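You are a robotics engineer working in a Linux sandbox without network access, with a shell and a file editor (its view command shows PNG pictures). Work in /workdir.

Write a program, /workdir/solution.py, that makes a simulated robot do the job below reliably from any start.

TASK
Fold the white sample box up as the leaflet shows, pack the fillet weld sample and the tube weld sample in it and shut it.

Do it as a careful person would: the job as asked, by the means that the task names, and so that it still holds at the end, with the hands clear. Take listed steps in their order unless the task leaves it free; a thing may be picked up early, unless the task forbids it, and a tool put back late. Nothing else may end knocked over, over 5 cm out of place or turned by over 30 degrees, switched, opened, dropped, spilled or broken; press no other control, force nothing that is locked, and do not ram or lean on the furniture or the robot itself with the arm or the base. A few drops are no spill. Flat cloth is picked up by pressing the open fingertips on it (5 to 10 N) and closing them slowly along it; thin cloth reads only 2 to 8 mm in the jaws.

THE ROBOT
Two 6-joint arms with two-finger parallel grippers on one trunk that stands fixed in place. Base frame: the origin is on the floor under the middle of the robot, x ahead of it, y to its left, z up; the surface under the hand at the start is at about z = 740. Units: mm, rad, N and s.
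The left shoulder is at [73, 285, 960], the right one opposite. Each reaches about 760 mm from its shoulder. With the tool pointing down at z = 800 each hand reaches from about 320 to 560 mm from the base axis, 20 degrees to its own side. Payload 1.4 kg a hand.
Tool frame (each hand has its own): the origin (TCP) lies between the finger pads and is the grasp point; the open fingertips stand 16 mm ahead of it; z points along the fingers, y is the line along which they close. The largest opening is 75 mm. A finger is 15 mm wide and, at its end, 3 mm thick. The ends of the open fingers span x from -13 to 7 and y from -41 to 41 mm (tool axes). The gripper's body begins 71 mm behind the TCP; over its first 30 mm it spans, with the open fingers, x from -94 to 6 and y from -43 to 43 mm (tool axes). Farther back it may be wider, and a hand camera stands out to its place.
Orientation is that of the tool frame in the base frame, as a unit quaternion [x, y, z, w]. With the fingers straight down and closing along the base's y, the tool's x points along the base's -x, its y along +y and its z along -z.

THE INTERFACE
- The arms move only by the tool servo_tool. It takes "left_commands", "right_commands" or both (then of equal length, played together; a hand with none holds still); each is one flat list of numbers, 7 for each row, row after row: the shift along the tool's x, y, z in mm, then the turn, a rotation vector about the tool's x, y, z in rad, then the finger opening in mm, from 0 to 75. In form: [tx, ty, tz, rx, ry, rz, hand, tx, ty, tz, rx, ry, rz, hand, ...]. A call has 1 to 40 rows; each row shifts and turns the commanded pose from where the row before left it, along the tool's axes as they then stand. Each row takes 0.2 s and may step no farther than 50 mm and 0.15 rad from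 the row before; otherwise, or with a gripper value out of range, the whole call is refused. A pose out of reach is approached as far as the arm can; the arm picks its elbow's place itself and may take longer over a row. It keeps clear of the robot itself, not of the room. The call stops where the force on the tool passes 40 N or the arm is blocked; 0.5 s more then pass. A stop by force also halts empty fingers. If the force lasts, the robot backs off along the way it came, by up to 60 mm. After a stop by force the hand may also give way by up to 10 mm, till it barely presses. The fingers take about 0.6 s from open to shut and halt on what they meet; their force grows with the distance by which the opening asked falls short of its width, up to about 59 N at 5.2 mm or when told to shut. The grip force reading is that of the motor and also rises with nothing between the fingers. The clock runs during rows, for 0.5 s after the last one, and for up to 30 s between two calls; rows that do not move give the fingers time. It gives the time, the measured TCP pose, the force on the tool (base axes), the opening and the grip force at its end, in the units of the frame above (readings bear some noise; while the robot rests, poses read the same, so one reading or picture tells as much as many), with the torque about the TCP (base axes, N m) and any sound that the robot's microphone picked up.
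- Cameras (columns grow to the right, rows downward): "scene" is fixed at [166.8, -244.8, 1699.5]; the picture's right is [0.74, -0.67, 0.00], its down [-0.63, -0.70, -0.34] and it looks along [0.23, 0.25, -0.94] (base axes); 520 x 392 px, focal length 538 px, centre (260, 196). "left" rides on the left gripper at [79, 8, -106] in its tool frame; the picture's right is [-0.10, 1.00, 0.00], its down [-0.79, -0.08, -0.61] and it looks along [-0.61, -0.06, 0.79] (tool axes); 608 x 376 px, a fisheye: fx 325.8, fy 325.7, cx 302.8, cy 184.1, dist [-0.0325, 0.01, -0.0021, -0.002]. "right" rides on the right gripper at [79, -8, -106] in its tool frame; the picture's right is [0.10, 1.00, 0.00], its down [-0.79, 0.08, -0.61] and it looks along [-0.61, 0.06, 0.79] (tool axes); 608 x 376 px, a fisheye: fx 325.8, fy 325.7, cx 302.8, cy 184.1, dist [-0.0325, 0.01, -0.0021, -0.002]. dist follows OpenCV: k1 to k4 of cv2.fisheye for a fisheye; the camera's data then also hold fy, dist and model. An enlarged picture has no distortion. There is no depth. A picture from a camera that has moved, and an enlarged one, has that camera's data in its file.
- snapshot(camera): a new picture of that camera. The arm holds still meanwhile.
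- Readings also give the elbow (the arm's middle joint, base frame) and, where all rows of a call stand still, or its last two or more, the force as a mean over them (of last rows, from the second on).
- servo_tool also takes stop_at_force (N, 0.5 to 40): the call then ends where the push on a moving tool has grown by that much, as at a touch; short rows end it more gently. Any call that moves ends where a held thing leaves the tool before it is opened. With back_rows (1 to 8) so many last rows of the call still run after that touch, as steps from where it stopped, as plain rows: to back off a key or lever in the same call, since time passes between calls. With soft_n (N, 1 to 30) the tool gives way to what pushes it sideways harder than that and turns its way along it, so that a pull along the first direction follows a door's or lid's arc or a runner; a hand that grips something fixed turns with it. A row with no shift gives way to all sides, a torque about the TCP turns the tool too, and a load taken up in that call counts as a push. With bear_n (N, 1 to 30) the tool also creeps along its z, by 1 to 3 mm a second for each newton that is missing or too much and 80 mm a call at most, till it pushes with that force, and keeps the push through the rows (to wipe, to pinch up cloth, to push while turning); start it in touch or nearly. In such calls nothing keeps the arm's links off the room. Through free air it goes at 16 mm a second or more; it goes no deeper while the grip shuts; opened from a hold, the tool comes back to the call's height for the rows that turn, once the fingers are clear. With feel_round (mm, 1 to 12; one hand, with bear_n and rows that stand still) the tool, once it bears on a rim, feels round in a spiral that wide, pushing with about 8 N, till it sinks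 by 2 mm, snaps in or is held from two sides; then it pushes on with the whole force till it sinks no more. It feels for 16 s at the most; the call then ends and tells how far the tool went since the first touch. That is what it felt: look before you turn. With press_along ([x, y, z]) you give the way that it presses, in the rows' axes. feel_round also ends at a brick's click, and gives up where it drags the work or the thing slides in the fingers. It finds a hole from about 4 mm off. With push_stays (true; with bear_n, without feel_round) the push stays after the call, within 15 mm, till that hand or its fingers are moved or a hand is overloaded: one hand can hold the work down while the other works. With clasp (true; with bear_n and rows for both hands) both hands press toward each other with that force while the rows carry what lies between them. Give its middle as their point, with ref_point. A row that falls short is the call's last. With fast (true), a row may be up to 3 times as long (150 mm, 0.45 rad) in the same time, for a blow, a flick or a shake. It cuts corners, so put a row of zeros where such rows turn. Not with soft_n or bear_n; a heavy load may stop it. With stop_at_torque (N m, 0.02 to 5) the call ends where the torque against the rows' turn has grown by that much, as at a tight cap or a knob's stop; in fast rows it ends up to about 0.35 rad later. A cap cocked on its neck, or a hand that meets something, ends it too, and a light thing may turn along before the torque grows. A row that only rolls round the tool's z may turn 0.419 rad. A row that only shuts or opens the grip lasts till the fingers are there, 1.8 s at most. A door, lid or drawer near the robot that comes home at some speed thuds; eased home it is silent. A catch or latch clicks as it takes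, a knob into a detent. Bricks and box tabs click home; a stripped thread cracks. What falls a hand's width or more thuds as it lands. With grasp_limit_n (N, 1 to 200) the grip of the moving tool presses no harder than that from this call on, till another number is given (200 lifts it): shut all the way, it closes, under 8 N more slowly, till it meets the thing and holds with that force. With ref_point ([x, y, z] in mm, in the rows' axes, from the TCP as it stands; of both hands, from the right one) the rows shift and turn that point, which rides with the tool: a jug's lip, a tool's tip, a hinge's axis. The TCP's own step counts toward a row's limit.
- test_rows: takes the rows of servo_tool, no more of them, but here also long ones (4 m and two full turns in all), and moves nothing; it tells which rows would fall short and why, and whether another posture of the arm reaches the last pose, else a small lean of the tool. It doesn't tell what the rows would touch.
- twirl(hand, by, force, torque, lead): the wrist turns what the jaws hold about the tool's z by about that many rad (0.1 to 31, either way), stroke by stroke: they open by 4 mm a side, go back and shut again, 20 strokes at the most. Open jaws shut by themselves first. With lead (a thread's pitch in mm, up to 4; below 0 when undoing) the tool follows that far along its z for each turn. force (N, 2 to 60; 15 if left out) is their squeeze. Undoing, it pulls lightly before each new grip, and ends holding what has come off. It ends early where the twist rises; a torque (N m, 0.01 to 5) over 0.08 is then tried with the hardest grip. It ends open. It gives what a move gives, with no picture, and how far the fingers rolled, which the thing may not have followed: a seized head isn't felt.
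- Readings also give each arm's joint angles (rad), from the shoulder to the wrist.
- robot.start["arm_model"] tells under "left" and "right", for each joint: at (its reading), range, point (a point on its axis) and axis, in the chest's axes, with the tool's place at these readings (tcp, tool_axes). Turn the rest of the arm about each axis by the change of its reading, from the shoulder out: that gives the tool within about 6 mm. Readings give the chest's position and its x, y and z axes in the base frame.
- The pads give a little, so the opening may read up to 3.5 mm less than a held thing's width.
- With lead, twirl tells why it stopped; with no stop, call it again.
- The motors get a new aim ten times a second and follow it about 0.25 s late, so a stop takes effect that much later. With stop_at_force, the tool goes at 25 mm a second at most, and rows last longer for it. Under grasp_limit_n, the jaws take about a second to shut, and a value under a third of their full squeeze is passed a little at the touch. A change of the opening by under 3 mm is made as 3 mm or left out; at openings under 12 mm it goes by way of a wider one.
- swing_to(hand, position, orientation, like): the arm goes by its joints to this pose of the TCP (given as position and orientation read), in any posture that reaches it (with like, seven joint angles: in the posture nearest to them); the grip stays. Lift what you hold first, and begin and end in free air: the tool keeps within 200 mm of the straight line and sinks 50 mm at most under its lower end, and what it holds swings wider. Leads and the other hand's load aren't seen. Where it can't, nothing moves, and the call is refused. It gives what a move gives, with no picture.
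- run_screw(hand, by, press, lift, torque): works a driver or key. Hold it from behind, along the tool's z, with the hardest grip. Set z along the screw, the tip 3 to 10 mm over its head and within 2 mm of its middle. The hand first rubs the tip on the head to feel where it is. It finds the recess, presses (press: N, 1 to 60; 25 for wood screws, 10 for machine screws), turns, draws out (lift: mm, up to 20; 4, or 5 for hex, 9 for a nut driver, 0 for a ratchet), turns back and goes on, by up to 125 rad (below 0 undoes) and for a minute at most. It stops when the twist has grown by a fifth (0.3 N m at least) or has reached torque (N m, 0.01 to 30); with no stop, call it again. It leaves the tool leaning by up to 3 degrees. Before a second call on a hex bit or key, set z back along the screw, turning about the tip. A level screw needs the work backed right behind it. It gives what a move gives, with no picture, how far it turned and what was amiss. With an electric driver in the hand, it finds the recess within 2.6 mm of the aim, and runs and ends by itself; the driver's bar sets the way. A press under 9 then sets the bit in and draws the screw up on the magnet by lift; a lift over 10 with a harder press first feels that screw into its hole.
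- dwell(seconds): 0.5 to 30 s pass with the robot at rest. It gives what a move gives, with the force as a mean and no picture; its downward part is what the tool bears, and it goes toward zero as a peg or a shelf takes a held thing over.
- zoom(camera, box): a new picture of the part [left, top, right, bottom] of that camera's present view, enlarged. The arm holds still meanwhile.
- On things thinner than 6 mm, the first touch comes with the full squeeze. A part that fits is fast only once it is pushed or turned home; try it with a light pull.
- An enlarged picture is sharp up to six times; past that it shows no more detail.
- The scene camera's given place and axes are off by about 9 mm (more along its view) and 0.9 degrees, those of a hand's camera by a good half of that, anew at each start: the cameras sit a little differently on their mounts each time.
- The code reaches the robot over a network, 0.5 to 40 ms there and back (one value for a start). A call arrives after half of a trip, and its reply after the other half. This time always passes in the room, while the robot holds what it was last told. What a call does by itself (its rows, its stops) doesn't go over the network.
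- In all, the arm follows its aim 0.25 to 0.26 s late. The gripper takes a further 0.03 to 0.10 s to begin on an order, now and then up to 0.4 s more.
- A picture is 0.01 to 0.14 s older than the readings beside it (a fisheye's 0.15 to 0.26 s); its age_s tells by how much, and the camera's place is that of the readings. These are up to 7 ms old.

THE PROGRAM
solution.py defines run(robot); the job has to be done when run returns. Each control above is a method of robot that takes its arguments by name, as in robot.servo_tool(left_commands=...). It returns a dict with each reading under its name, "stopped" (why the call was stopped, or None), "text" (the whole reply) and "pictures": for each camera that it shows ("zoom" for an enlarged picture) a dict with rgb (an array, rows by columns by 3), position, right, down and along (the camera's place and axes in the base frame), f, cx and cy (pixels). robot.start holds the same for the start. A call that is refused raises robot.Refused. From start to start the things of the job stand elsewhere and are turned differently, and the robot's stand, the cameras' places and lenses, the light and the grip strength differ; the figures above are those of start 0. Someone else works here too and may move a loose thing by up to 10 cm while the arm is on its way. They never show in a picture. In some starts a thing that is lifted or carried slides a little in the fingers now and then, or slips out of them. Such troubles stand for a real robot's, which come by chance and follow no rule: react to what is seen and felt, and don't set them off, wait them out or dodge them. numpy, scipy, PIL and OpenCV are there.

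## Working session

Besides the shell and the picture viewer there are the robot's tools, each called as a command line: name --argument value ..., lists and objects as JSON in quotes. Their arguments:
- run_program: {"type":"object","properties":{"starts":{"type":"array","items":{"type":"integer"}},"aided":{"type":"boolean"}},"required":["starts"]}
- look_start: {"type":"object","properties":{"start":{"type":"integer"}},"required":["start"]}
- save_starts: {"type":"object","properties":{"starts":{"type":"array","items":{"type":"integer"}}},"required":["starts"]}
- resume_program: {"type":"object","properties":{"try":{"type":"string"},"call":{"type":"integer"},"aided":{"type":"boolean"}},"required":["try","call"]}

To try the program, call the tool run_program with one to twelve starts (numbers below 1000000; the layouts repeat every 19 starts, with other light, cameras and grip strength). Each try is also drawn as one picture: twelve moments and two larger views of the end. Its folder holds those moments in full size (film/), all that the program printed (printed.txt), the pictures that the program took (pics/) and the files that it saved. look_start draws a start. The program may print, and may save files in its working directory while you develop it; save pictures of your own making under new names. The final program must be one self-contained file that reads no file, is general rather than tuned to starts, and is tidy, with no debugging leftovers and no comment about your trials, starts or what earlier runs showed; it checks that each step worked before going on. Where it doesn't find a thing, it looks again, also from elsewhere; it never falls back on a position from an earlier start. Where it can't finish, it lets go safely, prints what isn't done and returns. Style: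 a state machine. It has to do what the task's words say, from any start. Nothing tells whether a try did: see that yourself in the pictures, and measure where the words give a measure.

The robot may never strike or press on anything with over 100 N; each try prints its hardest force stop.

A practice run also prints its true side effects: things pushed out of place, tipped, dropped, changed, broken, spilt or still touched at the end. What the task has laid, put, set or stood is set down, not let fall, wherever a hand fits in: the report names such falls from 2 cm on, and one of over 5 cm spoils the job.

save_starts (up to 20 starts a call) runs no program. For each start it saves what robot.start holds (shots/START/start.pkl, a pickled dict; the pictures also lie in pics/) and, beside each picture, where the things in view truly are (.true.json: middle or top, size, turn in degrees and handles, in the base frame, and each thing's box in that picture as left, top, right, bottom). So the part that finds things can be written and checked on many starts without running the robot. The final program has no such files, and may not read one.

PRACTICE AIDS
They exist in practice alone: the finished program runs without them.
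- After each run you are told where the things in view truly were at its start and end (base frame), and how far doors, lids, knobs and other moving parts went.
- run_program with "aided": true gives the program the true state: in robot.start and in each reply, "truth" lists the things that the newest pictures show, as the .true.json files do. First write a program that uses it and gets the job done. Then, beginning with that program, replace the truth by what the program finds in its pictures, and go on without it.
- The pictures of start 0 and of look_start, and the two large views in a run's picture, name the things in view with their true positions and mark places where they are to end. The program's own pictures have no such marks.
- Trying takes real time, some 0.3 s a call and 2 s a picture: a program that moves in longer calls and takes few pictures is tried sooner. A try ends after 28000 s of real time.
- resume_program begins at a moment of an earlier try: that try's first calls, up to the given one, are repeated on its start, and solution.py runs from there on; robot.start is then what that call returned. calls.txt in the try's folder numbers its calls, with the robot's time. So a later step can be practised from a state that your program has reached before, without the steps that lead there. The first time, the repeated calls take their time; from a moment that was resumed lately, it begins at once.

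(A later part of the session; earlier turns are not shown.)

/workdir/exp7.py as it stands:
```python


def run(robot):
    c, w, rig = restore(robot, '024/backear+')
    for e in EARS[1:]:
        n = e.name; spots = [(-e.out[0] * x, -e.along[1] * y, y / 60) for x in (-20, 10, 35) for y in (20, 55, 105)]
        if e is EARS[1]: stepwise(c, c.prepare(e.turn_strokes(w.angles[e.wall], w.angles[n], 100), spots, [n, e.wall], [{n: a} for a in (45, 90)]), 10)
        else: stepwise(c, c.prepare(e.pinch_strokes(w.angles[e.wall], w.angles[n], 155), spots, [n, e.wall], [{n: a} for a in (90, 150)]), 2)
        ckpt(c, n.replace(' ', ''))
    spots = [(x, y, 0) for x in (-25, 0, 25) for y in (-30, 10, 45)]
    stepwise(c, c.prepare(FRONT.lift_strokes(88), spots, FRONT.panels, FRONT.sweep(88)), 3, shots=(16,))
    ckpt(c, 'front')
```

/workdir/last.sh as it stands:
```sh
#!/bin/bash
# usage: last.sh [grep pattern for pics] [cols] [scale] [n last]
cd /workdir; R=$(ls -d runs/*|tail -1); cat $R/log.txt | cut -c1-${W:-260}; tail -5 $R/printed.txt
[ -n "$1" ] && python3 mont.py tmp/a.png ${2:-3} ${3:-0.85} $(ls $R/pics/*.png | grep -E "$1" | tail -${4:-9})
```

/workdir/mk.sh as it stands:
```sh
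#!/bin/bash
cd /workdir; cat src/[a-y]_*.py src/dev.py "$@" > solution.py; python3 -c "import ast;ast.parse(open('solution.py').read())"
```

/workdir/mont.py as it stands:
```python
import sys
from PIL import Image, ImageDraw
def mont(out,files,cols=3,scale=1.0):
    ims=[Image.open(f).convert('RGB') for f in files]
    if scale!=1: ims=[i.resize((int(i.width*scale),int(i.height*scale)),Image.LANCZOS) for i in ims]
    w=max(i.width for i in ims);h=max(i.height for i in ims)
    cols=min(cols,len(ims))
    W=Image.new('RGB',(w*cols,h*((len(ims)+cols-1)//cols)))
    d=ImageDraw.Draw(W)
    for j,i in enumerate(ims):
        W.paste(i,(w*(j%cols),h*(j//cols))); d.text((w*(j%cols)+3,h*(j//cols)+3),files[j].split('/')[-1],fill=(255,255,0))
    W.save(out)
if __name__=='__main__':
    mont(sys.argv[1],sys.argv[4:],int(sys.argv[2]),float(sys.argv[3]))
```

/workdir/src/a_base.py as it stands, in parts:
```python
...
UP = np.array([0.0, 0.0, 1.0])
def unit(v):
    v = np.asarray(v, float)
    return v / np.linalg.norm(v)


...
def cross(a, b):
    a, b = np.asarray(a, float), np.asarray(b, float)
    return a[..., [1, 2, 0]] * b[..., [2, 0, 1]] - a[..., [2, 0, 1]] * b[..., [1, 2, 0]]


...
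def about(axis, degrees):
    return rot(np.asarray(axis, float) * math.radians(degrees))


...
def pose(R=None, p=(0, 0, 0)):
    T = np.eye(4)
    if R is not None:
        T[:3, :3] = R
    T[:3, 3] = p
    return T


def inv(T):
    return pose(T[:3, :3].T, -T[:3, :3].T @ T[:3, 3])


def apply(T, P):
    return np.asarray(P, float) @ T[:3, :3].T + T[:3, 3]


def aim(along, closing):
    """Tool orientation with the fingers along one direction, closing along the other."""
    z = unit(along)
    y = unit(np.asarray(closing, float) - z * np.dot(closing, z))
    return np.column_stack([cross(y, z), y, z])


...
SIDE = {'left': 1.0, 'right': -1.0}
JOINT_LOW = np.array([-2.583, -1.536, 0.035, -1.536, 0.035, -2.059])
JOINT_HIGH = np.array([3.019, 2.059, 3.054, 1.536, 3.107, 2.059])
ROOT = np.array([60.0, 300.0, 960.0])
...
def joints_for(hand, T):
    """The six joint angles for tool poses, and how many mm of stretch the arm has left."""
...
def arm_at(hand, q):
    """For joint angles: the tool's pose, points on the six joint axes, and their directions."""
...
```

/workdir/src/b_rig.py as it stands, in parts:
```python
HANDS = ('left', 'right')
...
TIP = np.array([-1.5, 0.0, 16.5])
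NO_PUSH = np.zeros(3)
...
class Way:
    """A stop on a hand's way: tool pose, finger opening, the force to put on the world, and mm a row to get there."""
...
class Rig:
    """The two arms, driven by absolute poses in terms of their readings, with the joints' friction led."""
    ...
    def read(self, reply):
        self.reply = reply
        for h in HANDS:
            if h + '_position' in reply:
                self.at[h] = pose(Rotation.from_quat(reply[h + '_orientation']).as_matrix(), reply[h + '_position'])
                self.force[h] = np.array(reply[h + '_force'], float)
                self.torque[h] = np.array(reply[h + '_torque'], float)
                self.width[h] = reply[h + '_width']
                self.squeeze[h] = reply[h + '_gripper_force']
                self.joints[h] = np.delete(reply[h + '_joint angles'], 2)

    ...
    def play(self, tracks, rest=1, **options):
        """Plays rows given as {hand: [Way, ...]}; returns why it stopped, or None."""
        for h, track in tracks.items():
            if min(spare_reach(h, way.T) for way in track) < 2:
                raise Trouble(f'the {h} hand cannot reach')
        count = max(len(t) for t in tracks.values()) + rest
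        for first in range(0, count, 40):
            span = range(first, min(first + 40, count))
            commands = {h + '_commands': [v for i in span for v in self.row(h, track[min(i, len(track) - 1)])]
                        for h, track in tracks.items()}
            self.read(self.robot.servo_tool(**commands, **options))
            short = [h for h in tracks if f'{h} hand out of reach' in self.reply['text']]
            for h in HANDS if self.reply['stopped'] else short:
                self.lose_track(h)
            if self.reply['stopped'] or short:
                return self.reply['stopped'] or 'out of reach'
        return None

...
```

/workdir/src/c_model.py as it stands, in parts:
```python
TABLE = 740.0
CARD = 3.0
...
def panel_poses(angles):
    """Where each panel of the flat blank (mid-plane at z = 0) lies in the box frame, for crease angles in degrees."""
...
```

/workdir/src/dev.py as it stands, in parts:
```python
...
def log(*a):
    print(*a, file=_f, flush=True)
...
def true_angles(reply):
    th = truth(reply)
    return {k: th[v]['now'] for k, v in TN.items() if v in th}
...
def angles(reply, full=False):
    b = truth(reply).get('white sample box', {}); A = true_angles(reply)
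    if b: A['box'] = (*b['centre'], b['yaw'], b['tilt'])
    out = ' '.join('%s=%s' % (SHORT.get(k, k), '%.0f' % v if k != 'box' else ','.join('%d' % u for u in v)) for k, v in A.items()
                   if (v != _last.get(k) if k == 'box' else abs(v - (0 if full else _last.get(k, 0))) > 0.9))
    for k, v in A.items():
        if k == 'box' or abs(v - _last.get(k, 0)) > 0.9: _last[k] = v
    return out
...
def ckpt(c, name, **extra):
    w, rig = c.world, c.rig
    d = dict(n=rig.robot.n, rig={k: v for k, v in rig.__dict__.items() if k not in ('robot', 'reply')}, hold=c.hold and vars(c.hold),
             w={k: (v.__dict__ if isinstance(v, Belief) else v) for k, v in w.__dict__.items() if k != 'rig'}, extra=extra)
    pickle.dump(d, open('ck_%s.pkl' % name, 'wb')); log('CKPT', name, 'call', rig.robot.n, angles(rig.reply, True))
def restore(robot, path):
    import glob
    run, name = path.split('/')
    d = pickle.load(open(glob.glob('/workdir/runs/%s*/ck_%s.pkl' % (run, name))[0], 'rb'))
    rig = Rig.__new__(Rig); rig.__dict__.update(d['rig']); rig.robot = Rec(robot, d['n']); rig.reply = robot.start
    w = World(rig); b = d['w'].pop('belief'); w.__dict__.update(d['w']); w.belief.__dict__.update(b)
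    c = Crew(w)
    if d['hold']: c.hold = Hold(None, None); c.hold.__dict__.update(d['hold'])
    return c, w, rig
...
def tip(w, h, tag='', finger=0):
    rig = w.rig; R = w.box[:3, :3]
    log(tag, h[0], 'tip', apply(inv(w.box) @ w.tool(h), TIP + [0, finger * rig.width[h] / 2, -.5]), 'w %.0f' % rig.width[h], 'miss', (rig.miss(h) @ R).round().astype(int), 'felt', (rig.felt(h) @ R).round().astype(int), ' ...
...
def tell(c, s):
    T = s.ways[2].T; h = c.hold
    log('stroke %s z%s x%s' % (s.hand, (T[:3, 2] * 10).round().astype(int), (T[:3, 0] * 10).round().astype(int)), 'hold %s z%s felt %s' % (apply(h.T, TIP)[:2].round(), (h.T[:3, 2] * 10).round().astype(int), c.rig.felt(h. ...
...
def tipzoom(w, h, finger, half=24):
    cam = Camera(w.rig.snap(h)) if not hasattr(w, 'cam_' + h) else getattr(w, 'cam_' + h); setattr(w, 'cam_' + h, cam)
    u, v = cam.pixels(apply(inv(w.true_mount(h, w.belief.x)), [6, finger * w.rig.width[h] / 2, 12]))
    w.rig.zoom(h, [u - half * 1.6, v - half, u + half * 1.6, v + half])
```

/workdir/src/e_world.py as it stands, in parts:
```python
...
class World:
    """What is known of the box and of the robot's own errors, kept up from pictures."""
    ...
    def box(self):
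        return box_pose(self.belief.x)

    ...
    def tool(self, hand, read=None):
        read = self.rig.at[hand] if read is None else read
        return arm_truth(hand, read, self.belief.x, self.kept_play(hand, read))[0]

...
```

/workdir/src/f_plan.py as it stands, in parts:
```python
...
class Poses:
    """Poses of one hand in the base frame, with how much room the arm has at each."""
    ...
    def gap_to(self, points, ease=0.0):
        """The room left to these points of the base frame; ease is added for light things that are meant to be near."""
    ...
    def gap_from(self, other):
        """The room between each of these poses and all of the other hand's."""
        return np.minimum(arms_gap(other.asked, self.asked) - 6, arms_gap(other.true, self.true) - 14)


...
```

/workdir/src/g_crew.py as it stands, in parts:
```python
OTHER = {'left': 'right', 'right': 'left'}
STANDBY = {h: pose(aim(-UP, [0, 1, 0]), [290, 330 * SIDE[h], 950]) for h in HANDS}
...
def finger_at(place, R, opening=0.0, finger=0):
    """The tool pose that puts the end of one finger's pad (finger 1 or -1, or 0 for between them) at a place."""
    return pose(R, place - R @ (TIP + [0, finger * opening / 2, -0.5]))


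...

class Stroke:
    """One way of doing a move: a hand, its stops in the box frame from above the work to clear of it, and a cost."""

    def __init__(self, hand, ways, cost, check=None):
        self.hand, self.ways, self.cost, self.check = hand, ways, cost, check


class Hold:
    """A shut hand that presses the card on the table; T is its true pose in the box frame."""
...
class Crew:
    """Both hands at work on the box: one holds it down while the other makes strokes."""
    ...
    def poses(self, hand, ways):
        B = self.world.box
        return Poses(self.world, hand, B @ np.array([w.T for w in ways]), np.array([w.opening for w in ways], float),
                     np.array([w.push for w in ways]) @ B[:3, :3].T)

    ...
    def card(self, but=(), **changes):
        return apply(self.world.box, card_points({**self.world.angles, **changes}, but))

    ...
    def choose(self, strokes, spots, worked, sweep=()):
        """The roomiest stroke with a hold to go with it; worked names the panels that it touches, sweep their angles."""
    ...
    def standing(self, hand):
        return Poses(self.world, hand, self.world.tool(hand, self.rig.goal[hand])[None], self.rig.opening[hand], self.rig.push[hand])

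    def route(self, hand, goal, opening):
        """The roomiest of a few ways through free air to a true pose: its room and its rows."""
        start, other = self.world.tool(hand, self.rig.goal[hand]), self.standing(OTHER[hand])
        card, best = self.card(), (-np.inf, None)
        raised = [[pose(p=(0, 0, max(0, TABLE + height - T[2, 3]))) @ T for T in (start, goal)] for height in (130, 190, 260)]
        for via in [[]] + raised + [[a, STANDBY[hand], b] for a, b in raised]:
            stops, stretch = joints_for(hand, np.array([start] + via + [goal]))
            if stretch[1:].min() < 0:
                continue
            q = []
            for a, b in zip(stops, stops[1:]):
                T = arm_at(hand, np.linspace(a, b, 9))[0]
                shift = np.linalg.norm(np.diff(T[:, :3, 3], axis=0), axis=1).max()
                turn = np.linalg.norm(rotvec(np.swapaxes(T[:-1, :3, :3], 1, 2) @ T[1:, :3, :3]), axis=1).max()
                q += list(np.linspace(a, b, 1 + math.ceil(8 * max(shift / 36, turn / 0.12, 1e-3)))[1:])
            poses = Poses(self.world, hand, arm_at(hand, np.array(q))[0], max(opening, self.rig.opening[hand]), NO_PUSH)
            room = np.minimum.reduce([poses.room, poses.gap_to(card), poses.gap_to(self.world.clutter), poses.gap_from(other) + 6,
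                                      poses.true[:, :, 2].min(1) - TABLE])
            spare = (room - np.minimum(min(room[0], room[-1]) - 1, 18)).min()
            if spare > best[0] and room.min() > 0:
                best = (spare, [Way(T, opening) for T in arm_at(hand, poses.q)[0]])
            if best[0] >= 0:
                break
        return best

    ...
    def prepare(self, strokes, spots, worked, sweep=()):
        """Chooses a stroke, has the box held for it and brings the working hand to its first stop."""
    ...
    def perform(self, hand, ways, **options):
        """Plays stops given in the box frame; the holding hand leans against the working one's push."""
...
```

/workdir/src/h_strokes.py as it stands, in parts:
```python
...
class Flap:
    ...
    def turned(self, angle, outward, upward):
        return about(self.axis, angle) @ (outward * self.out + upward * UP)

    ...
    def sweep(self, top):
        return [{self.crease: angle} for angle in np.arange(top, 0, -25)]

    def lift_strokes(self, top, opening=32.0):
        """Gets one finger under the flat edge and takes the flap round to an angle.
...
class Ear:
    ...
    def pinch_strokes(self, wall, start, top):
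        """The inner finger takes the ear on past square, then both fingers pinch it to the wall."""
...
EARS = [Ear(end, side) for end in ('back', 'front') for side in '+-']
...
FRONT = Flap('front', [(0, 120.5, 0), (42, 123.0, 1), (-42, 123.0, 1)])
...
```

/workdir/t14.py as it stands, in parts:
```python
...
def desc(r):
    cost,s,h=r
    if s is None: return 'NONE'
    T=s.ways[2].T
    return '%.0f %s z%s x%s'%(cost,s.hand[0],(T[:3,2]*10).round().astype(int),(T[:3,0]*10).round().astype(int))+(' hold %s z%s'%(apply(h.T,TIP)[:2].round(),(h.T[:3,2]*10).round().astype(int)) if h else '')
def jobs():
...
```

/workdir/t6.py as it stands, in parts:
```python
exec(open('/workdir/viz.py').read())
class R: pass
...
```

```bash
cd /workdir && W=170 ./last.sh "zoom|left|right" 4 0.6 8 | grep -v 'look.*share 0.[6789]' | head -60
```

```text
  look 68 right  share 0.51 seen 323 moved [ 0.5 -0.1  0.2] boxerr [-0.1  1.1 -0.3]
stroke left z[-4 -4 -9] x[ 6  6 -5] hold [ 10. -55.] z[  2   3 -10] felt [  0.   0. -18.]
 10 l tip [-47.4  90.   69.4] w 62 miss [-2  0 -1] felt [-1 -1 -4] | S+=66 S-=70 be+=86 be-=56 fe+=-1 box=371,14,741,38,0
CKPT backear- call 73 S+=66 S-=70 be+=86 be-=56 fe+=-1
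    self.travel(stroke.hand, self.world.box @ stroke.ways[0].T, stroke.ways[0].opening)
    ~~~~~~~~~~~^^^^^^^^^^^^^^^^^^^^^^^^^^^^^^^^^^^^^^^^^^^^^^^^^^^^^^^^^^^^^^^^^^^^^^^^
  File "solution.py", line 1047, in travel
    raise Trouble(f'no free way for the {hand} hand')
<run_path>.Trouble: no free way for the right hand
```

```bash
cd /workdir && cat > fake.py <<'EOF'
# offline stand-in: a robot that follows its commands exactly (no contact), for planning checks
exec(open('/workdir/viz.py').read())
import time
class Fake:
    Refused = RuntimeError
    def __init__(self, at=None):
        self.at = {h: (STANDBY[h] if at is None else at[h]).copy() for h in HANDS}; self.w = {h: 75.0 for h in HANDS}; self.n = 0; self.rows = 0
        self.start = self.reply()
    def reply(self):
        r = dict(text='', stopped=None)
        for h in HANDS:
            r.update({h + '_position': self.at[h][:3, 3], h + '_orientation': Rotation.from_matrix(self.at[h][:3, :3]).as_quat(), h + '_force': [0] * 3, h + '_torque': [0] * 3,
                      h + '_width': self.w[h], h + '_gripper_force': 0, h + '_joint angles': np.insert(joints_for(h, self.at[h])[0], 2, 0)})
        return r
    def servo_tool(self, **k):
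        self.n += 1; self.rows += max(len(k.get(h + '_commands', [])) for h in HANDS) // 7
        for h in HANDS: self.at[h] = self.rig.goal[h].copy(); self.w[h] = self.rig.opening[h]
        return self.reply()
World.look = lambda *a, **k: None
def offline(x=None, y=None, yaw=None, ck=None):
    if ck:
        run, name = ck.split('/'); d = pickle.load(open(glob.glob('/workdir/runs/%s*/ck_%s.pkl' % (run, name))[0], 'rb'))
        f = Fake(d['rig']['at']); rig = Rig(f); rig.__dict__.update(d['rig']); w = World(rig); b = d['w'].pop('belief'); w.__dict__.update(d['w']); w.belief.__dict__.update(b); c = Crew(w)
        if d['hold']: c.hold = Hold(None, None); c.hold.__dict__.update(d['hold'])
    else:
        f = Fake(); rig = Rig(f); w = World(rig); c = Crew(w); w.belief.x[:3] = x, y, math.radians(yaw)
    f.rig = rig
    return c, w, rig
def desc(s, h=None):
    if s is None: return 'NONE'
    T = s.ways[2].T
    return '%s z%s x%s' % (s.hand[0], (T[:3, 2] * 10).round().astype(int), (T[:3, 0] * 10).round().astype(int)) + (' hold %s z%s x%s' % (apply(h.T, TIP)[:2].round(), (h.T[:3, 2] * 10).round().astype(int), (h.T[:3, 0] * 10).round().astype(int)) if h else '')
EOF
cat > t15.py <<'EOF'
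exec(open('fake.py').read())
c,w,rig=offline(ck='025/backear-')
e=EARS[2];n=e.name; spots = [(-e.out[0] * x, -e.along[1] * y, y / 60) for x in (-20, 10, 35) for y in (20, 55, 105)]
args=(e.pinch_strokes(w.angles[e.wall], w.angles[n], 155), spots, [n, e.wall], [{n: a} for a in (90, 150)])
cost,s,h=c.choose(*args);print(cost,desc(s,h))
try: c.prepare(*args)
except Trouble as t: print(t)
hand=s.hand;goal=w.box@s.ways[0].T
start, other = w.tool(hand, rig.goal[hand]), c.standing(OTHER[hand])
print(start[:3,3],goal[:3,3],np.degrees(joints_for(hand,start)[0]),np.degrees(joints_for(hand,goal)[0]))
for height in (0,130,190,260):
    via=[pose(p=(0, 0, max(0, TABLE + height - T[2, 3]))) @ T for T in (start, goal)]
    st,stretch=joints_for(hand,np.array([start]+via+[goal]))
    q=np.vstack([np.linspace(a,b,5) for a,b in zip(st,st[1:])])
    p=Poses(w,hand,arm_at(hand,q)[0],30.,NO_PUSH)
    print(height,stretch,'\n',p.room,'\n',p.gap_to(c.card()),'\n',p.gap_from(other))
EOF
python3 t15.py
```

```text
27.903053183441656 r z[ 3  4 -9] x[-1 -9 -5] hold [ 20. 105.] z[  2  -3 -10] x[-9 -5  0]
[551.6  -9.8 826.4] [551.5  -9.8 826.4] [ 26.2  69.   33.2  65.   60.7 -86.4] [ 26.2  69.   33.2  65.   60.7 -86.4]
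0 [7.4 7.4 7.4 7.4] 
 [5.7 5.7 5.7 5.7 5.7 5.7 5.7 5.7 5.7 5.7 5.7 5.7 5.7 5.7 5.7] 
 [19. 19. 19. 19. 19. 19. 19. 19. 19. 19. 19. 19. 19. 19. 19.] 
 [131.9 131.9 131.9 131.9 131.9 131.9 131.9 131.9 131.9 131.9 131.9 131.9 131.9 131.9 131.9]
130 [ 7.4 -3.1 -3.1  7.4] 
 [  5.7  -5.6 -11.5 -16.8 -18.3 -18.3 -18.3 -18.3 -18.3 -18.3 -18.3 -16.8 -11.5  -5.6   5.7] 
 [19.  21.8 28.  37.3 45.  45.  45.  45.  45.  45.  45.  37.3 28.  21.8 19. ] 
 [131.9 132.1 132.5 133.  133.7 133.7 133.7 133.7 133.7 133.7 133.7 133.  132.5 132.1 131.9]
190 [  7.4 -22.9 -23.    7.4] 
 [  5.7  -5.6 -10.8 -15.6 -16.7 -16.7 -16.7 -16.7 -16.7 -16.7 -16.7 -15.6 -10.8  -5.6   5.7] 
 [19.  30.7 50.5 71.7 92.9 92.9 92.9 92.9 92.9 92.9 92.9 71.7 50.4 30.7 19. ] 
 [131.9 131.5 133.4 137.6 143.9 143.9 143.9 143.9 143.9 143.9 143.9 137.6 133.4 131.5 131.9]
260 [  7.4 -53.3 -53.3   7.4] 
 [  5.7  -5.6  -9.9 -14.3 -14.8 -14.8 -14.8 -14.8 -14.8 -14.8 -14.8 -14.3  -9.9  -5.6   5.7] 
 [ 19.   43.   75.9 109.6 142.8 142.8 142.8 142.8 142.8 142.8 142.8 109.6  75.8  43.   19. ] 
 [131.9 131.8 138.1 150.2 167.2 167.2 167.2 167.2 167.2 167.2 167.2 150.2 138.  131.7 131.9]
```

```bash
cd /workdir && python3 - <<'EOF'
s=open('src/g_crew.py').read()
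old=s[s.index("        raised = [[pose(p=(0, 0, max(0, TABLE + height"):s.index("            stops, stretch = joints_for(hand, np.array([start] + via + [goal]))")]
s=s.replace(old,"        for via in detours(hand, start, goal):\n")
s=s.replace('''class Stroke:''','''def raised(hand, T, height):
    """A pose lifted to a height over the table, and drawn toward the arm's root as far as its reach demands."""
    T = pose(p=(0, 0, max(0, TABLE + height - T[2, 3]))) @ T
    home = unit((ROOT * [1, SIDE[hand], 1] - T[:3, 3]) * [1, 1, 0])
    for _ in range(4):
        T = pose(p=home * max(0, 20 - joints_for(hand, T)[1])) @ T
    return T


def detours(hand, start, goal):
    """Poses to pass through between two others, the plainest first."""
    yield []
    pairs = [[raised(hand, T, height) for T in (start, goal)] for height in (130, 190, 260)]
    yield from pairs
    yield from ([a, STANDBY[hand], b] for a, b in pairs)
    ends = joints_for(hand, np.array([start, goal, STANDBY[hand]]))[0]
    dice = np.random.default_rng(0)
    for k in range(60):
        q = dice.dirichlet([1, 1, 0.7]) @ ends + dice.normal(0, [0.2, 0.15, 0.15, 0.25, 0.25, 0.5])
        middle = raised(hand, arm_at(hand, np.clip(q, JOINT_LOW + 0.3, JOINT_HIGH - 0.3))[0], 110)
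        yield [pairs[0][0]] * (k % 2) + [middle] + [pairs[0][1]] * (k // 2 % 2)


class Stroke:''')
open('src/g_crew.py','w').write(s)
s=open('exp7.py').read()
s=s.replace("'024/backear+'","'025/backear-'").replace("EARS[1:]","EARS[2:]").replace("if e is EARS[1]: ","").replace("else: ","").replace("(45, 90)]), 10)","(45, 90)]), 3)").replace("(90, 150)]), 2)","(90, 150)]), 3)")
open('exp7.py','w').write(s)
EOF
./mk.sh exp7.py
```

```text
(no output)
```

resume_program --try "025_start1" --call 73 --aided true

```text
start 1: the program ran to its end; ended at 272 s after 53 calls; force stops 0; side effects: sample box is still touched; picture: runs/026_start1/film.png
truly, at the start (base frame, mm): white sample box middle [375.0, 14.0, 741.0], turned 35.0 degrees; fillet weld sample middle [452.0, -250.0, 749.0], turned 143.0 degrees; white sample box inside top [374.0, 16.0, 743.0], turned 35.0 degrees; tube weld sample middle [317.0, -239.0, 751.0], turned -115.0 degrees; white sample box left back ear middle [227.0, 41.0, 741.0], turned to 0.0 degrees (shut 90.0, open 0.0); white sample box back wall middle [311.0, 105.0, 741.0], turned to -0.0 degrees (shut 90.0, open 0.0); white sample box left side middle [289.0, -47.0, 741.0], turned to -0.0 degrees (shut 90.0, open 0.0); white sample box left lid wing middle [171.0, 139.0, 741.0], turned to 0.0 degrees (shut 90.0, open 0.0); white sample box lid middle [249.0, 191.0, 741.0], turned to 0.0 degrees (shut 90.0, open 0.0); white sample box right back ear middle [398.0, 163.0, 741.0], turned to 0.0 degrees (shut 90.0, open 0.0); white sample box left front ear middle [351.0, -134.0, 741.0], turned to -0.0 degrees (shut 90.0, open 0.0); white sample box right side middle [461.0, 76.0, 741.0], turned to -0.0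 degrees (shut 90.0, open 0.0); white sample box front wall middle [439.0, -76.0, 741.0], turned to -0.0 degrees (shut 90.0, open 0.0); white sample box right lid wing middle [324.0, 248.0, 741.0], turned to 0.0 degrees (shut 90.0, open 0.0); white sample box wall top middle [458.0, -102.0, 741.0], turned to -0.0 degrees (shut 90.0, open 0.0); white sample box inner wall middle [476.0, -128.0, 741.0], turned to -0.0 degrees (shut 90.0, open 0.0)
truly, at the end (base frame, mm): white sample box middle [369.0, 20.0, 741.0], turned 41.0 degrees; fillet weld sample middle [452.0, -250.0, 749.0], turned 143.0 degrees; white sample box inside top [368.0, 21.0, 743.0], turned 41.0 degrees; tube weld sample middle [317.0, -239.0, 751.0], turned -115.0 degrees; white sample box right side middle [435.0, 77.0, 769.0], turned to 68.3 degrees (shut 90.0, open 0.0); white sample box right back ear middle [362.0, 120.0, 779.0], turned to 85.6 degrees (shut 90.0, open 0.0); white sample box back wall middle [296.0, 104.0, 741.0], turned to 0.0 degrees (shut 90.0, open 0.0); white sample box left side middle [303.0, -37.0, 769.0], turned to 68.1 degrees (shut 90.0, open 0.0); white sample box right front ear middle [477.0, -8.0, 778.0], turned to 61.0 degrees (shut 90.0, open 0.0); white sample box inner wall middle [484.0, -112.0, 742.0], turned to 0.3 degrees (shut 90.0, open 0.0); white sample box left back ear middle [258.0, 49.0, 777.0], turned to 55.5 degrees (shut 90.0, open 0.0); white sample box left front ear middle [377.0, -81.0, 779.0], turned to 83.0 degrees (shut 90.0, open 0.0); white sample box wall top middle [463.0, -88.0, 742.0], turned to 0.1 degrees (shut 90.0, open 0.0); white sample box front wall middle [442.0, -64.0, 742.0], turned to 0.1 degrees (shut 90.0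, open 0.0); white sample box lid middle [227.0, 184.0, 741.0], turned to -0.0 degrees (shut 90.0, open 0.0); white sample box right lid wing middle [297.0, 248.0, 742.0], turned to 0.0 degrees (shut 90.0, open 0.0)
truly, parts that move: white sample box left back ear turns from 90 (shut) to 0 (open) degrees: 0 at the start, -0.7 to 55.7 on the way, 55.5 at the end; white sample box back wall turns from 90 (shut) to 0 (open) degrees: -0 at the start, -0 to -0 on the way, 0 at the end; white sample box left side turns from 90 (shut) to 0 (open) degrees: -0 at the start, -0 to 87.4 on the way, 68.1 at the end; white sample box left lid wing turns from 90 (shut) to 0 (open) degrees: 0 at the start, 0 to 0.2 on the way, 0.2 at the end; white sample box lid turns from 90 (shut) to 0 (open) degrees: 0 at the start, 0 to 0 on the way, -0 at the end; white sample box right back ear turns from 90 (shut) to 0 (open) degrees: 0 at the start, 0 to 85.8 on the way, 85.6 at the end; white sample box left front ear turns from 90 (shut) to 0 (open) degrees: -0 at the start, -0.7 to 151.4 on the way, 83 at the end; white sample box right side turns from 90 (shut) to 0 (open) degrees: -0 at the start, -0 to 85.8 on the way, 68.3 at the end
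```

```bash
cd /workdir && W=170 ./last.sh "zoom|left|right" 4 0.6 8 | grep -v 'look.*share 0.[6789]' | head -60
```

```text
stroke right z[  1   2 -10] x[4 9 2] hold [-10.  20.] z[  0  -3 -10] felt [ -0.   0. -16.]
 3 r tip [ 33.4 -95.8  14.2] w 62 miss [ 6 -4  4] felt [-2  0  2] | S+=86 S-=70 be+=86 be-=56 fe+=29 box=370,14,741,38,0
 6 r tip [ 18.5 -70.6  17.7] w 62 miss [-2 -4  1] felt [-1  1  1] | S+=80 fe+=93
 9 r tip [ 50.4 -95.2  18.4] w 62 miss [ 0 -3  0] felt [-1 -1  1] | S+=69 fe+=54
 10 r tip [ 50.2 -96.8  71. ] w 62 miss [ 0 -1  3] felt [0 0 0] | 
stroke right z[  2   0 -10] x[ 0 10  0] hold [-10.  20.] z[  0  -3 -10] felt [ -1.   1. -15.]
 3 r tip [ 72.1 -85.5  23.8] w 58 miss [ 5 -9  4] felt [0 1 2] | fe+=90
 6 r tip [ 88.7 -72.7  28.6] w 38 miss [-16  26  -2] felt [-1  4 -1] | fe+=99 box=369,20,741,41,0
 9 r tip [ 88.4 -65.8  28.8] w 58 miss [-2 -2 -1] felt [0 1 2] | S+=70 fe+=116
 12 r tip [  90.4 -102.1   79.2] w 55 miss [1 0 3] felt [-1  0  2] | S+=68 fe+=61
CKPT frontear+ call 91 S+=68 S-=70 be+=86 be-=56 fe+=61
stroke right z[  0   0 -10] x[ 0 10  0] hold [ 10. 105.] z[  0  -3 -10] felt [ -0.   0. -17.]
 3 r tip [ -31.7 -115.4   20. ] w 62 miss [-6 -3  0] felt [2 0 2] | S-=87 fe-=28 box=369,20,742,41,0
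 6 r tip [-13.2 -86.8  20.2] w 62 miss [-1 -7  0] felt [0 1 2] | S-=86 fe-=86 box=369,20,741,41,0
 9 r tip [ -45.8 -114.4   18.3] w 62 miss [ 1 -2  2] felt [0 0 2] | S-=71 fe-=49
 10 r tip [ -45.8 -115.2   73.5] w 62 miss [ 1 -2  1] felt [0 0 2] | 
stroke right z[  0   0 -10] x[ 0 10  0] hold [ 10. 105.] z[  0  -3 -10] felt [  0.  -1. -19.]
 3 r tip [-68.5 -90.2  21.1] w 54 miss [-4 -8  1] felt [0 0 4] | fe-=84
 6 r tip [-75.4 -42.5  18.9] w 37 miss [ 7 -3  3] felt [0 0 1] | S-=74 fe-=151
 9 r tip [-85.  -61.2  20.3] w 58 miss [ 2 -6  2] felt [-1 -1  4] | S-=68 fe-=135
 12 r tip [ -86.3 -101.6   75.1] w 55 miss [ 0 -1  2] felt [-1  0  2] | fe-=83
CKPT frontear- call 109 S+=68 S-=68 be+=86 be-=56 fe-=83
  look 117 right  share 0.58 seen 249 moved [1.3 0.  0.2] boxerr [-0.4 -0.6  0.3]
stroke right z[ -1   1 -10] x[-10  -2   1] hold [25. 10.] z[  0   0 -10] felt [ -0.   0. -18.]
 3 r tip [ -48.  -187.5    4.1] w 32 miss [ 0 -2 -2] felt [0 2 0] | 
 6 r tip [ -48.  -185.3    3.9] w 32 miss [ 0 -2 -2] felt [ 0  4 -1] | 
 9 r tip [ -42.7 -185.3    8.1] w 32 miss [-2 -1  1] felt [-1  4  1] | 
 12 r tip [ -45.9 -151.    63.2] w 32 miss [ 1 -9  1] felt [-1  0  4] | 
 15 r tip [-45.2 -83.8 105.4] w 32 miss [  0 -12   2] felt [-1  0  2] | 
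 18 r tip [ -45.3 -136.6   85.1] w 32 miss [ 0 -3  1] felt [-1  0  3] | 
 21 r tip [ -45.6 -179.3   99. ] w 32 miss [ 0 -1  2] felt [-1  0  2] | 
CKPT front call 126 S+=68 S-=68 be+=86 be-=56 fe+=61 fe-=83
```

```bash
cd /workdir && cat > exp7.py <<'EOF'


def run(robot):
    c, w, rig = restore(robot, '026/frontear-')
    spots = [(x, y, 0) for x in (-25, 0, 25) for y in (-30, 10, 45)]
    s = c.prepare(FRONT.lift_strokes(88), spots, FRONT.panels, FRONT.sweep(88))
    ckpt(c, 'prefront'); tell(c, s)
    f = np.sign(s.ways[2].T[:3, 1] @ FRONT.out)
    for i in range(1, 12):
        c.perform(s.hand, s.ways[i:i + 1]); tip(w, s.hand, ' %d' % i, f); A = true_angles(rig.reply); log('      ', [A.get(k) for k in FRONT.panels])
        if i in (2, 4, 6, 7, 8, 9): tipzoom(w, s.hand, f, 40)
EOF
./mk.sh exp7.py
```

```text
(no output)
```

resume_program --try "026_start1" --call 109 --aided true

```text
start 1: the program ran to its end; ended at 269 s after 26 calls; force stops 0; side effects: sample box is still touched; picture: runs/027_start1/film.png
truly, at the start (base frame, mm): white sample box middle [375.0, 14.0, 741.0], turned 35.0 degrees; fillet weld sample middle [452.0, -250.0, 749.0], turned 143.0 degrees; white sample box inside top [374.0, 16.0, 743.0], turned 35.0 degrees; tube weld sample middle [317.0, -239.0, 751.0], turned -115.0 degrees; white sample box left back ear middle [227.0, 41.0, 741.0], turned to 0.0 degrees (shut 90.0, open 0.0); white sample box back wall middle [311.0, 105.0, 741.0], turned to -0.0 degrees (shut 90.0, open 0.0); white sample box left side middle [289.0, -47.0, 741.0], turned to -0.0 degrees (shut 90.0, open 0.0); white sample box left lid wing middle [171.0, 139.0, 741.0], turned to 0.0 degrees (shut 90.0, open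 0.0); white sample box lid middle [249.0, 191.0, 741.0], turned to 0.0 degrees (shut 90.0, open 0.0); white sample box right back ear middle [398.0, 163.0, 741.0], turned to 0.0 degrees (shut 90.0, open 0.0); white sample box left front ear middle [351.0, -134.0, 741.0], turned to -0.0 degrees (shut 90.0, open 0.0); white sample box right side middle [461.0, 76.0, 741.0], turned to -0.0 degrees (shut 90.0, open 0.0); white sample box front wall middle [439.0, -76.0, 741.0], turned to -0.0 degrees (shut 90.0, open 0.0); white sample box right lid wing middle [324.0, 248.0, 741.0], turned to 0.0 degrees (shut 90.0, open 0.0); white sample box wall top middle [458.0, -102.0, 741.0], turned to -0.0 degrees (shut 90.0, open 0.0); white sample box inner wall middle [476.0, -128.0, 741.0], turned to -0.0 degrees (shut 90.0, open 0.0)
truly, at the end (base frame, mm): white sample box middle [369.0, 20.0, 741.0], turned 41.0 degrees; fillet weld sample middle [452.0, -250.0, 749.0], turned 143.0 degrees; white sample box inside top [368.0, 21.0, 743.0], turned 41.0 degrees; tube weld sample middle [317.0, -239.0, 751.0], turned -115.0 degrees; white sample box right side middle [435.0, 77.0, 769.0], turned to 68.3 degrees (shut 90.0, open 0.0); white sample box inner wall middle [484.0, -112.0, 741.0], turned to 0.1 degrees (shut 90.0, open 0.0); white sample box wall top middle [463.0, -88.0, 742.0], turned to -0.1 degrees (shut 90.0, open 0.0); white sample box right back ear middle [362.0, 120.0, 779.0], turned to 85.6 degrees (shut 90.0, open 0.0); white sample box left front ear middle [377.0, -81.0, 779.0], turned to 83.0 degrees (shut 90.0, open 0.0); white sample box front wall middle [442.0, -64.0, 742.0], turned to 0.0 degrees (shut 90.0, open 0.0); white sample box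 back wall middle [296.0, 104.0, 741.0], turned to 0.0 degrees (shut 90.0, open 0.0); white sample box left side middle [303.0, -37.0, 769.0], turned to 68.1 degrees (shut 90.0, open 0.0); white sample box right front ear middle [477.0, -8.0, 778.0], turned to 61.0 degrees (shut 90.0, open 0.0); white sample box left back ear middle [258.0, 49.0, 777.0], turned to 55.5 degrees (shut 90.0, open 0.0); white sample box lid middle [227.0, 184.0, 742.0], turned to -0.0 degrees (shut 90.0, open 0.0); white sample box right lid wing middle [297.0, 248.0, 742.0], turned to 0.0 degrees (shut 90.0, open 0.0)
truly, parts that move: white sample box left back ear turns from 90 (shut) to 0 (open) degrees: 0 at the start, 0 to 55.7 on the way, 55.5 at the end; white sample box back wall turns from 90 (shut) to 0 (open) degrees: -0 at the start, -0 to -0 on the way, 0 at the end; white sample box left side turns from 90 (shut) to 0 (open) degrees: -0 at the start, -0 to 87.4 on the way, 68.1 at the end; white sample box left lid wing turns from 90 (shut) to 0 (open) degrees: 0 at the start, 0 to 0.2 on the way, 0.2 at the end; white sample box lid turns from 90 (shut) to 0 (open) degrees: 0 at the start, 0 to 0 on the way, -0 at the end; white sample box right back ear turns from 90 (shut) to 0 (open) degrees: 0 at the start, 0 to 85.8 on the way, 85.6 at the end; white sample box left front ear turns from 90 (shut) to 0 (open) degrees: -0 at the start, -0.7 to 151.4 on the way, 83 at the end; white sample box right side turns from 90 (shut) to 0 (open) degrees: -0 at the start, -0 to 85.8 on the way, 68.3 at the end
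```

```bash
cd /workdir && W=170 ./last.sh "zoom|right" 4 0.6 8 | grep -v 'look.*share 0.[6789]' | head -60
```

```text
  look 117 right  share 0.58 seen 249 moved [ 1.2 -0.   0.3] boxerr [-0.5 -0.5  0.3]
CKPT prefront call 117 S+=68 S-=68 be+=86 be-=56 fe+=61 fe-=83 box=369,20,741,41,0
stroke right z[ -1   1 -10] x[-10  -2   1] hold [25. 10.] z[  0   0 -10] felt [ -0.  -0. -18.]
 1 r tip [ -46.5 -210.1   10.1] w 32 miss [ 1 -1  0] felt [0 0 1] | 
       [0.0, -0.0, -0.0]
 2 r tip [ -45.7 -209.5    1.5] w 32 miss [ 0 -1 -1] felt [ 0  0 -1] | 
       [0.0, -0.0, -0.0]
 3 r tip [ -46.7 -205.     1.9] w 32 miss [ 1  0 -2] felt [0 2 1] | 
       [0.0, -0.0, -0.0]
 4 r tip [ -46.  -203.2    2.2] w 32 miss [ 0 -1 -2] felt [0 2 0] | 
       [0.0, -0.0, -0.0]
 5 r tip [ -45.5 -203.     1.8] w 32 miss [ 0 -1 -2] felt [ 0  2 -1] | 
       [0.0, -0.0, -0.0]
 6 r tip [ -46.  -201.9    2. ] w 32 miss [ 0 -1 -2] felt [ 0  4 -1] | 
       [0.0, -0.0, -0.0]
 7 r tip [ -45.6 -201.8    3. ] w 32 miss [ 0 -2  0] felt [0 5 0] | I=1
       [0.1, 0.6, 1.0]
 8 r tip [ -43.3 -190.2    8.1] w 32 miss [ -2 -12  -2] felt [-1  2  0] | I=-0
       [0.2, -0.3, -0.1]
 9 r tip [ -44.7 -180.2    8.1] w 32 miss [ -1 -21  -2] felt [-1  1  0] | 
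       [0.0, -0.1, 0.1]
 10 r tip [ -44.7 -186.5   11.2] w 32 miss [ -1 -12   0] felt [-1  0  3] | 
       [0.0, -0.1, 0.1]
 11 r tip [ -42.7 -178.4   40.3] w 32 miss [ -3 -11  -3] felt [-1  0  1] | 
       [0.0, -0.1, 0.1]
```

View /workdir/tmp/a.png

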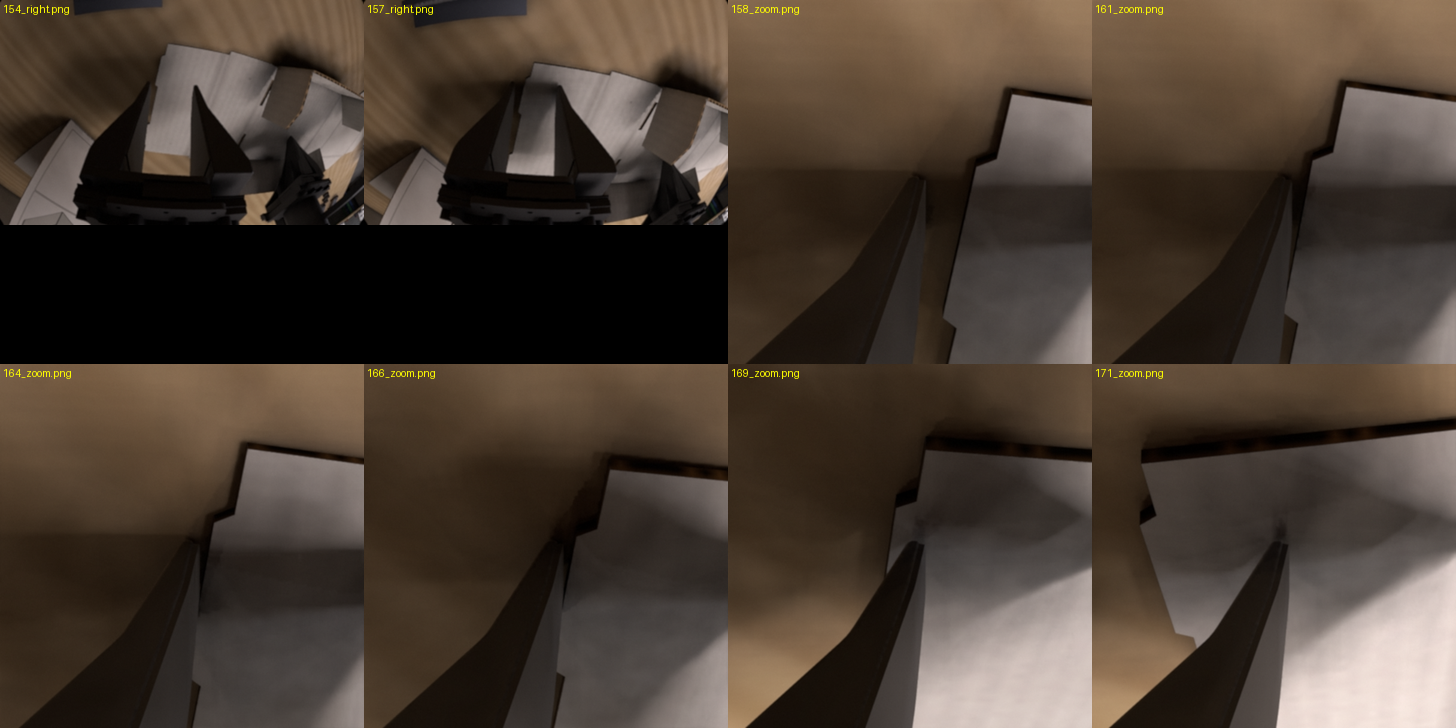

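```bash
cd /workdir && cat > exp8.py <<'EOF'


def card_lift(F, A):
    T = panel_poses(A)[F.panels[-1] if F is FRONT else F.crease]
    return apply(T, F.place(0, 0, F.places[0][1]) * [1, 1, 0])[2] - 1.5


def trial(c, F, hand, finger, along, length, rock, force, lean0, yaw0, rise, slant1, every=False, pace=4.0, down=0.0):
    w, rig = c.world, c.rig
    across = cross(F.out, UP); upright = aim(-UP, finger * F.out); opening = 32.0
    def flat(reach, height, inward=0.0, upward=0.0, pace=4.0, yaw=yaw0, lean=lean0, slant=-3):
        R = about(UP, -rock * yaw) @ about(across, -lean) @ about(F.out, -rock * slant) @ upright
        place = F.place(along, 0, length + reach, height - CARD / 2) - rock * 4 * R @ upright.T @ across
        return Way(finger_at(place, R, opening, finger), opening, F.turned(0, -inward, upward), pace)
    c.perform(hand, [flat(7, 25, pace=12)])
    c.perform(hand, [flat(6, 10, pace=15), flat(5, 0, 0, -1), flat(0, 0, 2, -0.5), flat(-1, 0, 2.5, -1), flat(-1, 0, 2.5, -2.5), flat(-2, 0, force - .5, -2)])
    P = lambda: apply(inv(w.box) @ w.tool(hand), TIP + [0, finger * opening / 2, -.5])
    out = ['z0 %.1f' % P()[2]]
    n = 8 if every else pace
    ways = [flat(-2, rise * s, force, -2 * max(0, 1 - 2 * s) - down, slant=-3 + (slant1 + 3) * s) for s in np.arange(1, n + 1) / n]
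    for group in ([[x] for x in ways] if every else [ways]) + [[flat(-2, rise, force, -down, slant=slant1, yaw=-3)], [flat(-3, 12, 2.5, 0.7, slant=slant1, yaw=-2, lean=11)]]:
        c.perform(hand, group); A = true_angles(rig.reply); p = P()
        out.append('%.1f/%.1f' % (p[2], card_lift(F, A)))
        if every: log('      ', p, [A.get(k) for k in F.panels])
        if p @ F.out < (F.hinge @ F.out) + length - 11: out.append('OVER'); break
    log('along %d rock %d F %.1f lean %d yaw %d rise %d slant %d pace %d down %.1f:' % (along, rock, force, lean0, yaw0, rise, slant1, pace, down), ' '.join(out))
    c.perform(hand, [flat(-3, 12, slant=slant1, yaw=-2), flat(8, 14)])


def run(robot):
    c, w, rig = restore(robot, '027/prefront')
    F = FRONT; hand = 'right'; finger = int(np.sign((inv(w.box) @ w.tool(hand))[:3, 1] @ F.out))
    for rock in (1, -1): trial(c, F, hand, finger, -42, 123, rock, 4.5, 7, 9, 8, 21, True)
    for along, length in ((0, 120.5), (-42, 123)):
        for rock in (1, -1):
            for force, lean0, yaw0, rise, slant1, pace in ((4.5, 7, 9, 8, 21, 4), (3, 7, 9, 8, 21, 4), (3, 7, 9, 5, 21, 8), (4.5, 3, 9, 5, 21, 8), (6, 7, 9, 5, 21, 8)):
                trial(c, F, hand, finger, along, length, rock, force, lean0, yaw0, rise, slant1, pace=pace)
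    log(angles(rig.reply, True))
EOF
./mk.sh exp8.py
```

```text
(no output)
```

resume_program --try "027_start1" --call 117 --aided true

```text
start 1: the program crashed; ended at 263 s after 6 calls; force stops 0; side effects: sample box is still touched; sample box inner is still touched; picture: runs/028_start1/film.png
truly, at the start (base frame, mm): white sample box middle [375.0, 14.0, 741.0], turned 35.0 degrees; fillet weld sample middle [452.0, -250.0, 749.0], turned 143.0 degrees; white sample box inside top [374.0, 16.0, 743.0], turned 35.0 degrees; tube weld sample middle [317.0, -239.0, 751.0], turned -115.0 degrees; white sample box left back ear middle [227.0, 41.0, 741.0], turned to 0.0 degrees (shut 90.0, open 0.0); white sample box back wall middle [311.0, 105.0, 741.0], turned to -0.0 degrees (shut 90.0, open 0.0); white sample box left side middle [289.0, -47.0, 741.0], turned to -0.0 degrees (shut 90.0, open 0.0); white sample box left lid wing middle [171.0, 139.0, 741.0], turned to 0.0 degrees (shut 90.0, open 0.0); white sample box lid middle [249.0, 191.0, 741.0], turned to 0.0 degrees (shut 90.0, open 0.0); white sample box right back ear middle [398.0, 163.0, 741.0], turned to 0.0 degrees (shut 90.0, open 0.0); white sample box left front ear middle [351.0, -134.0, 741.0], turned to -0.0 degrees (shut 90.0, open 0.0); white sample box right side middle [461.0, 76.0, 741.0], turned to -0.0 degrees (shut 90.0, open 0.0); white sample box front wall middle [439.0, -76.0, 741.0], turned to -0.0 degrees (shut 90.0, open 0.0); white sample box right lid wing middle [324.0, 248.0, 741.0], turned to 0.0 degrees (shut 90.0, open 0.0); white sample box wall top middle [458.0, -102.0, 741.0], turned to -0.0 degrees (shut 90.0, open 0.0);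 white sample box inner wall middle [476.0, -128.0, 741.0], turned to -0.0 degrees (shut 90.0, open 0.0)
truly, at the end (base frame, mm): white sample box middle [369.0, 20.0, 741.0], turned 41.0 degrees; fillet weld sample middle [452.0, -250.0, 749.0], turned 143.0 degrees; white sample box inside top [368.0, 21.0, 743.0], turned 41.0 degrees; tube weld sample middle [317.0, -239.0, 751.0], turned -115.0 degrees; white sample box inner wall middle [484.0, -112.0, 743.0], turned to 0.6 degrees (shut 90.0, open 0.0); white sample box wall top middle [463.0, -88.0, 742.0], turned to 0.4 degrees (shut 90.0, open 0.0); white sample box right side middle [435.0, 77.0, 769.0], turned to 68.3 degrees (shut 90.0, open 0.0); white sample box right back ear middle [362.0, 120.0, 779.0], turned to 85.6 degrees (shut 90.0, open 0.0); white sample box front wall middle [442.0, -64.0, 742.0], turned to 0.6 degrees (shut 90.0, open 0.0); white sample box back wall middle [296.0, 104.0, 742.0], turned to 0.0 degrees (shut 90.0, open 0.0); white sample box left side middle [303.0, -37.0, 769.0], turned to 68.1 degrees (shut 90.0, open 0.0); white sample box left front ear middle [377.0, -81.0, 779.0], turned to 83.0 degrees (shut 90.0, open 0.0); white sample box right front ear middle [477.0, -8.0, 778.0], turned to 61.0 degrees (shut 90.0, open 0.0); white sample box left back ear middle [258.0, 49.0, 777.0], turned to 55.5 degrees (shut 90.0, open 0.0); white sample box lid middle [227.0, 184.0, 742.0], turned to -0.0 degrees (shut 90.0, open 0.0); white sample box right lid wing middle [297.0, 248.0, 742.0], turned to 0.0 degrees (shut 90.0, open 0.0)
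truly, parts that move: white sample box left back ear turns from 90 (shut) to 0 (open) degrees: 0 at the start, 0 to 55.5 on the way, 55.5 at the end; white sample box back wall turns from 90 (shut) to 0 (open) degrees: -0 at the start, -0 to -0 on the way, 0 at the end; white sample box left side turns from 90 (shut) to 0 (open) degrees: -0 at the start, -0 to 68.1 on the way, 68.1 at the end; white sample box left lid wing turns from 90 (shut) to 0 (open) degrees: 0 at the start, 0 to 0.2 on the way, 0.2 at the end; white sample box lid turns from 90 (shut) to 0 (open) degrees: 0 at the start, 0 to 0 on the way, -0 at the end; white sample box right back ear turns from 90 (shut) to 0 (open) degrees: 0 at the start, 0 to 85.6 on the way, 85.6 at the end; white sample box left front ear turns from 90 (shut) to 0 (open) degrees: -0 at the start, -0 to 83 on the way, 83 at the end; white sample box right side turns from 90 (shut) to 0 (open) degrees: -0 at the start, -0 to 68.3 on the way, 68.3 at the end
Traceback (most recent call last):
  File "solution.py", line 1446, in run
    for rock in (1, -1): trial(c, F, hand, finger, -42, 123, rock, 4.5, 7, 9, 8, 21, True)
                         ~~~~~^^^^^^^^^^^^^^^^^^^^^^^^^^^^^^^^^^^^^^^^^^^^^^^^^^^^^^^^^^^^
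  File "solution.py", line 1435, in trial
    c.perform(hand, group); A = true_angles(rig.reply); p = P()
    ~~~~~~~~~^^^^^^^^^^^^^
  File "solution.py", line 1118, in perform
    stop = self.rig.play(tracks, **options)
  File "solution.py", line 218, in play
    raise Trouble(f'the {h} hand cannot reach')
<run_path>.Trouble: the right hand cannot reach
```

```bash
cd /workdir && W=170 ./last.sh | head -60
```

```text
       [ -40.6 -201.3    1.4] [0.0, -0.0, -0.0]
       [ -40.5 -201.3    2.2] [0.4, -0.0, -0.0]
       [ -40.7 -201.2    2.3] [0.7, -0.0, -0.0]
       [ -40.3 -201.     3.5] [0.6, 0.4, 0.6]
  File "solution.py", line 1118, in perform
    stop = self.rig.play(tracks, **options)
  File "solution.py", line 218, in play
    raise Trouble(f'the {h} hand cannot reach')
<run_path>.Trouble: the right hand cannot reach
```

```bash
cd /workdir && python3 - <<'EOF'
s=open('exp8.py').read()
s=s.replace("    c.perform(hand, [flat(7, 25, pace=12)])\n","    if c.poses(hand, [flat(0, 8, 4, slant=slant1), flat(0, 8, 4, slant=slant1, yaw=-3, lean=11)]).room.min() < -6: return log('unreachable', along, rock)\n    c.perform(hand, [flat(7, 25, pace=12)])\n")
open('exp8.py','w').write(s)
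EOF
./mk.sh exp8.py
```

```text
(no output)
```

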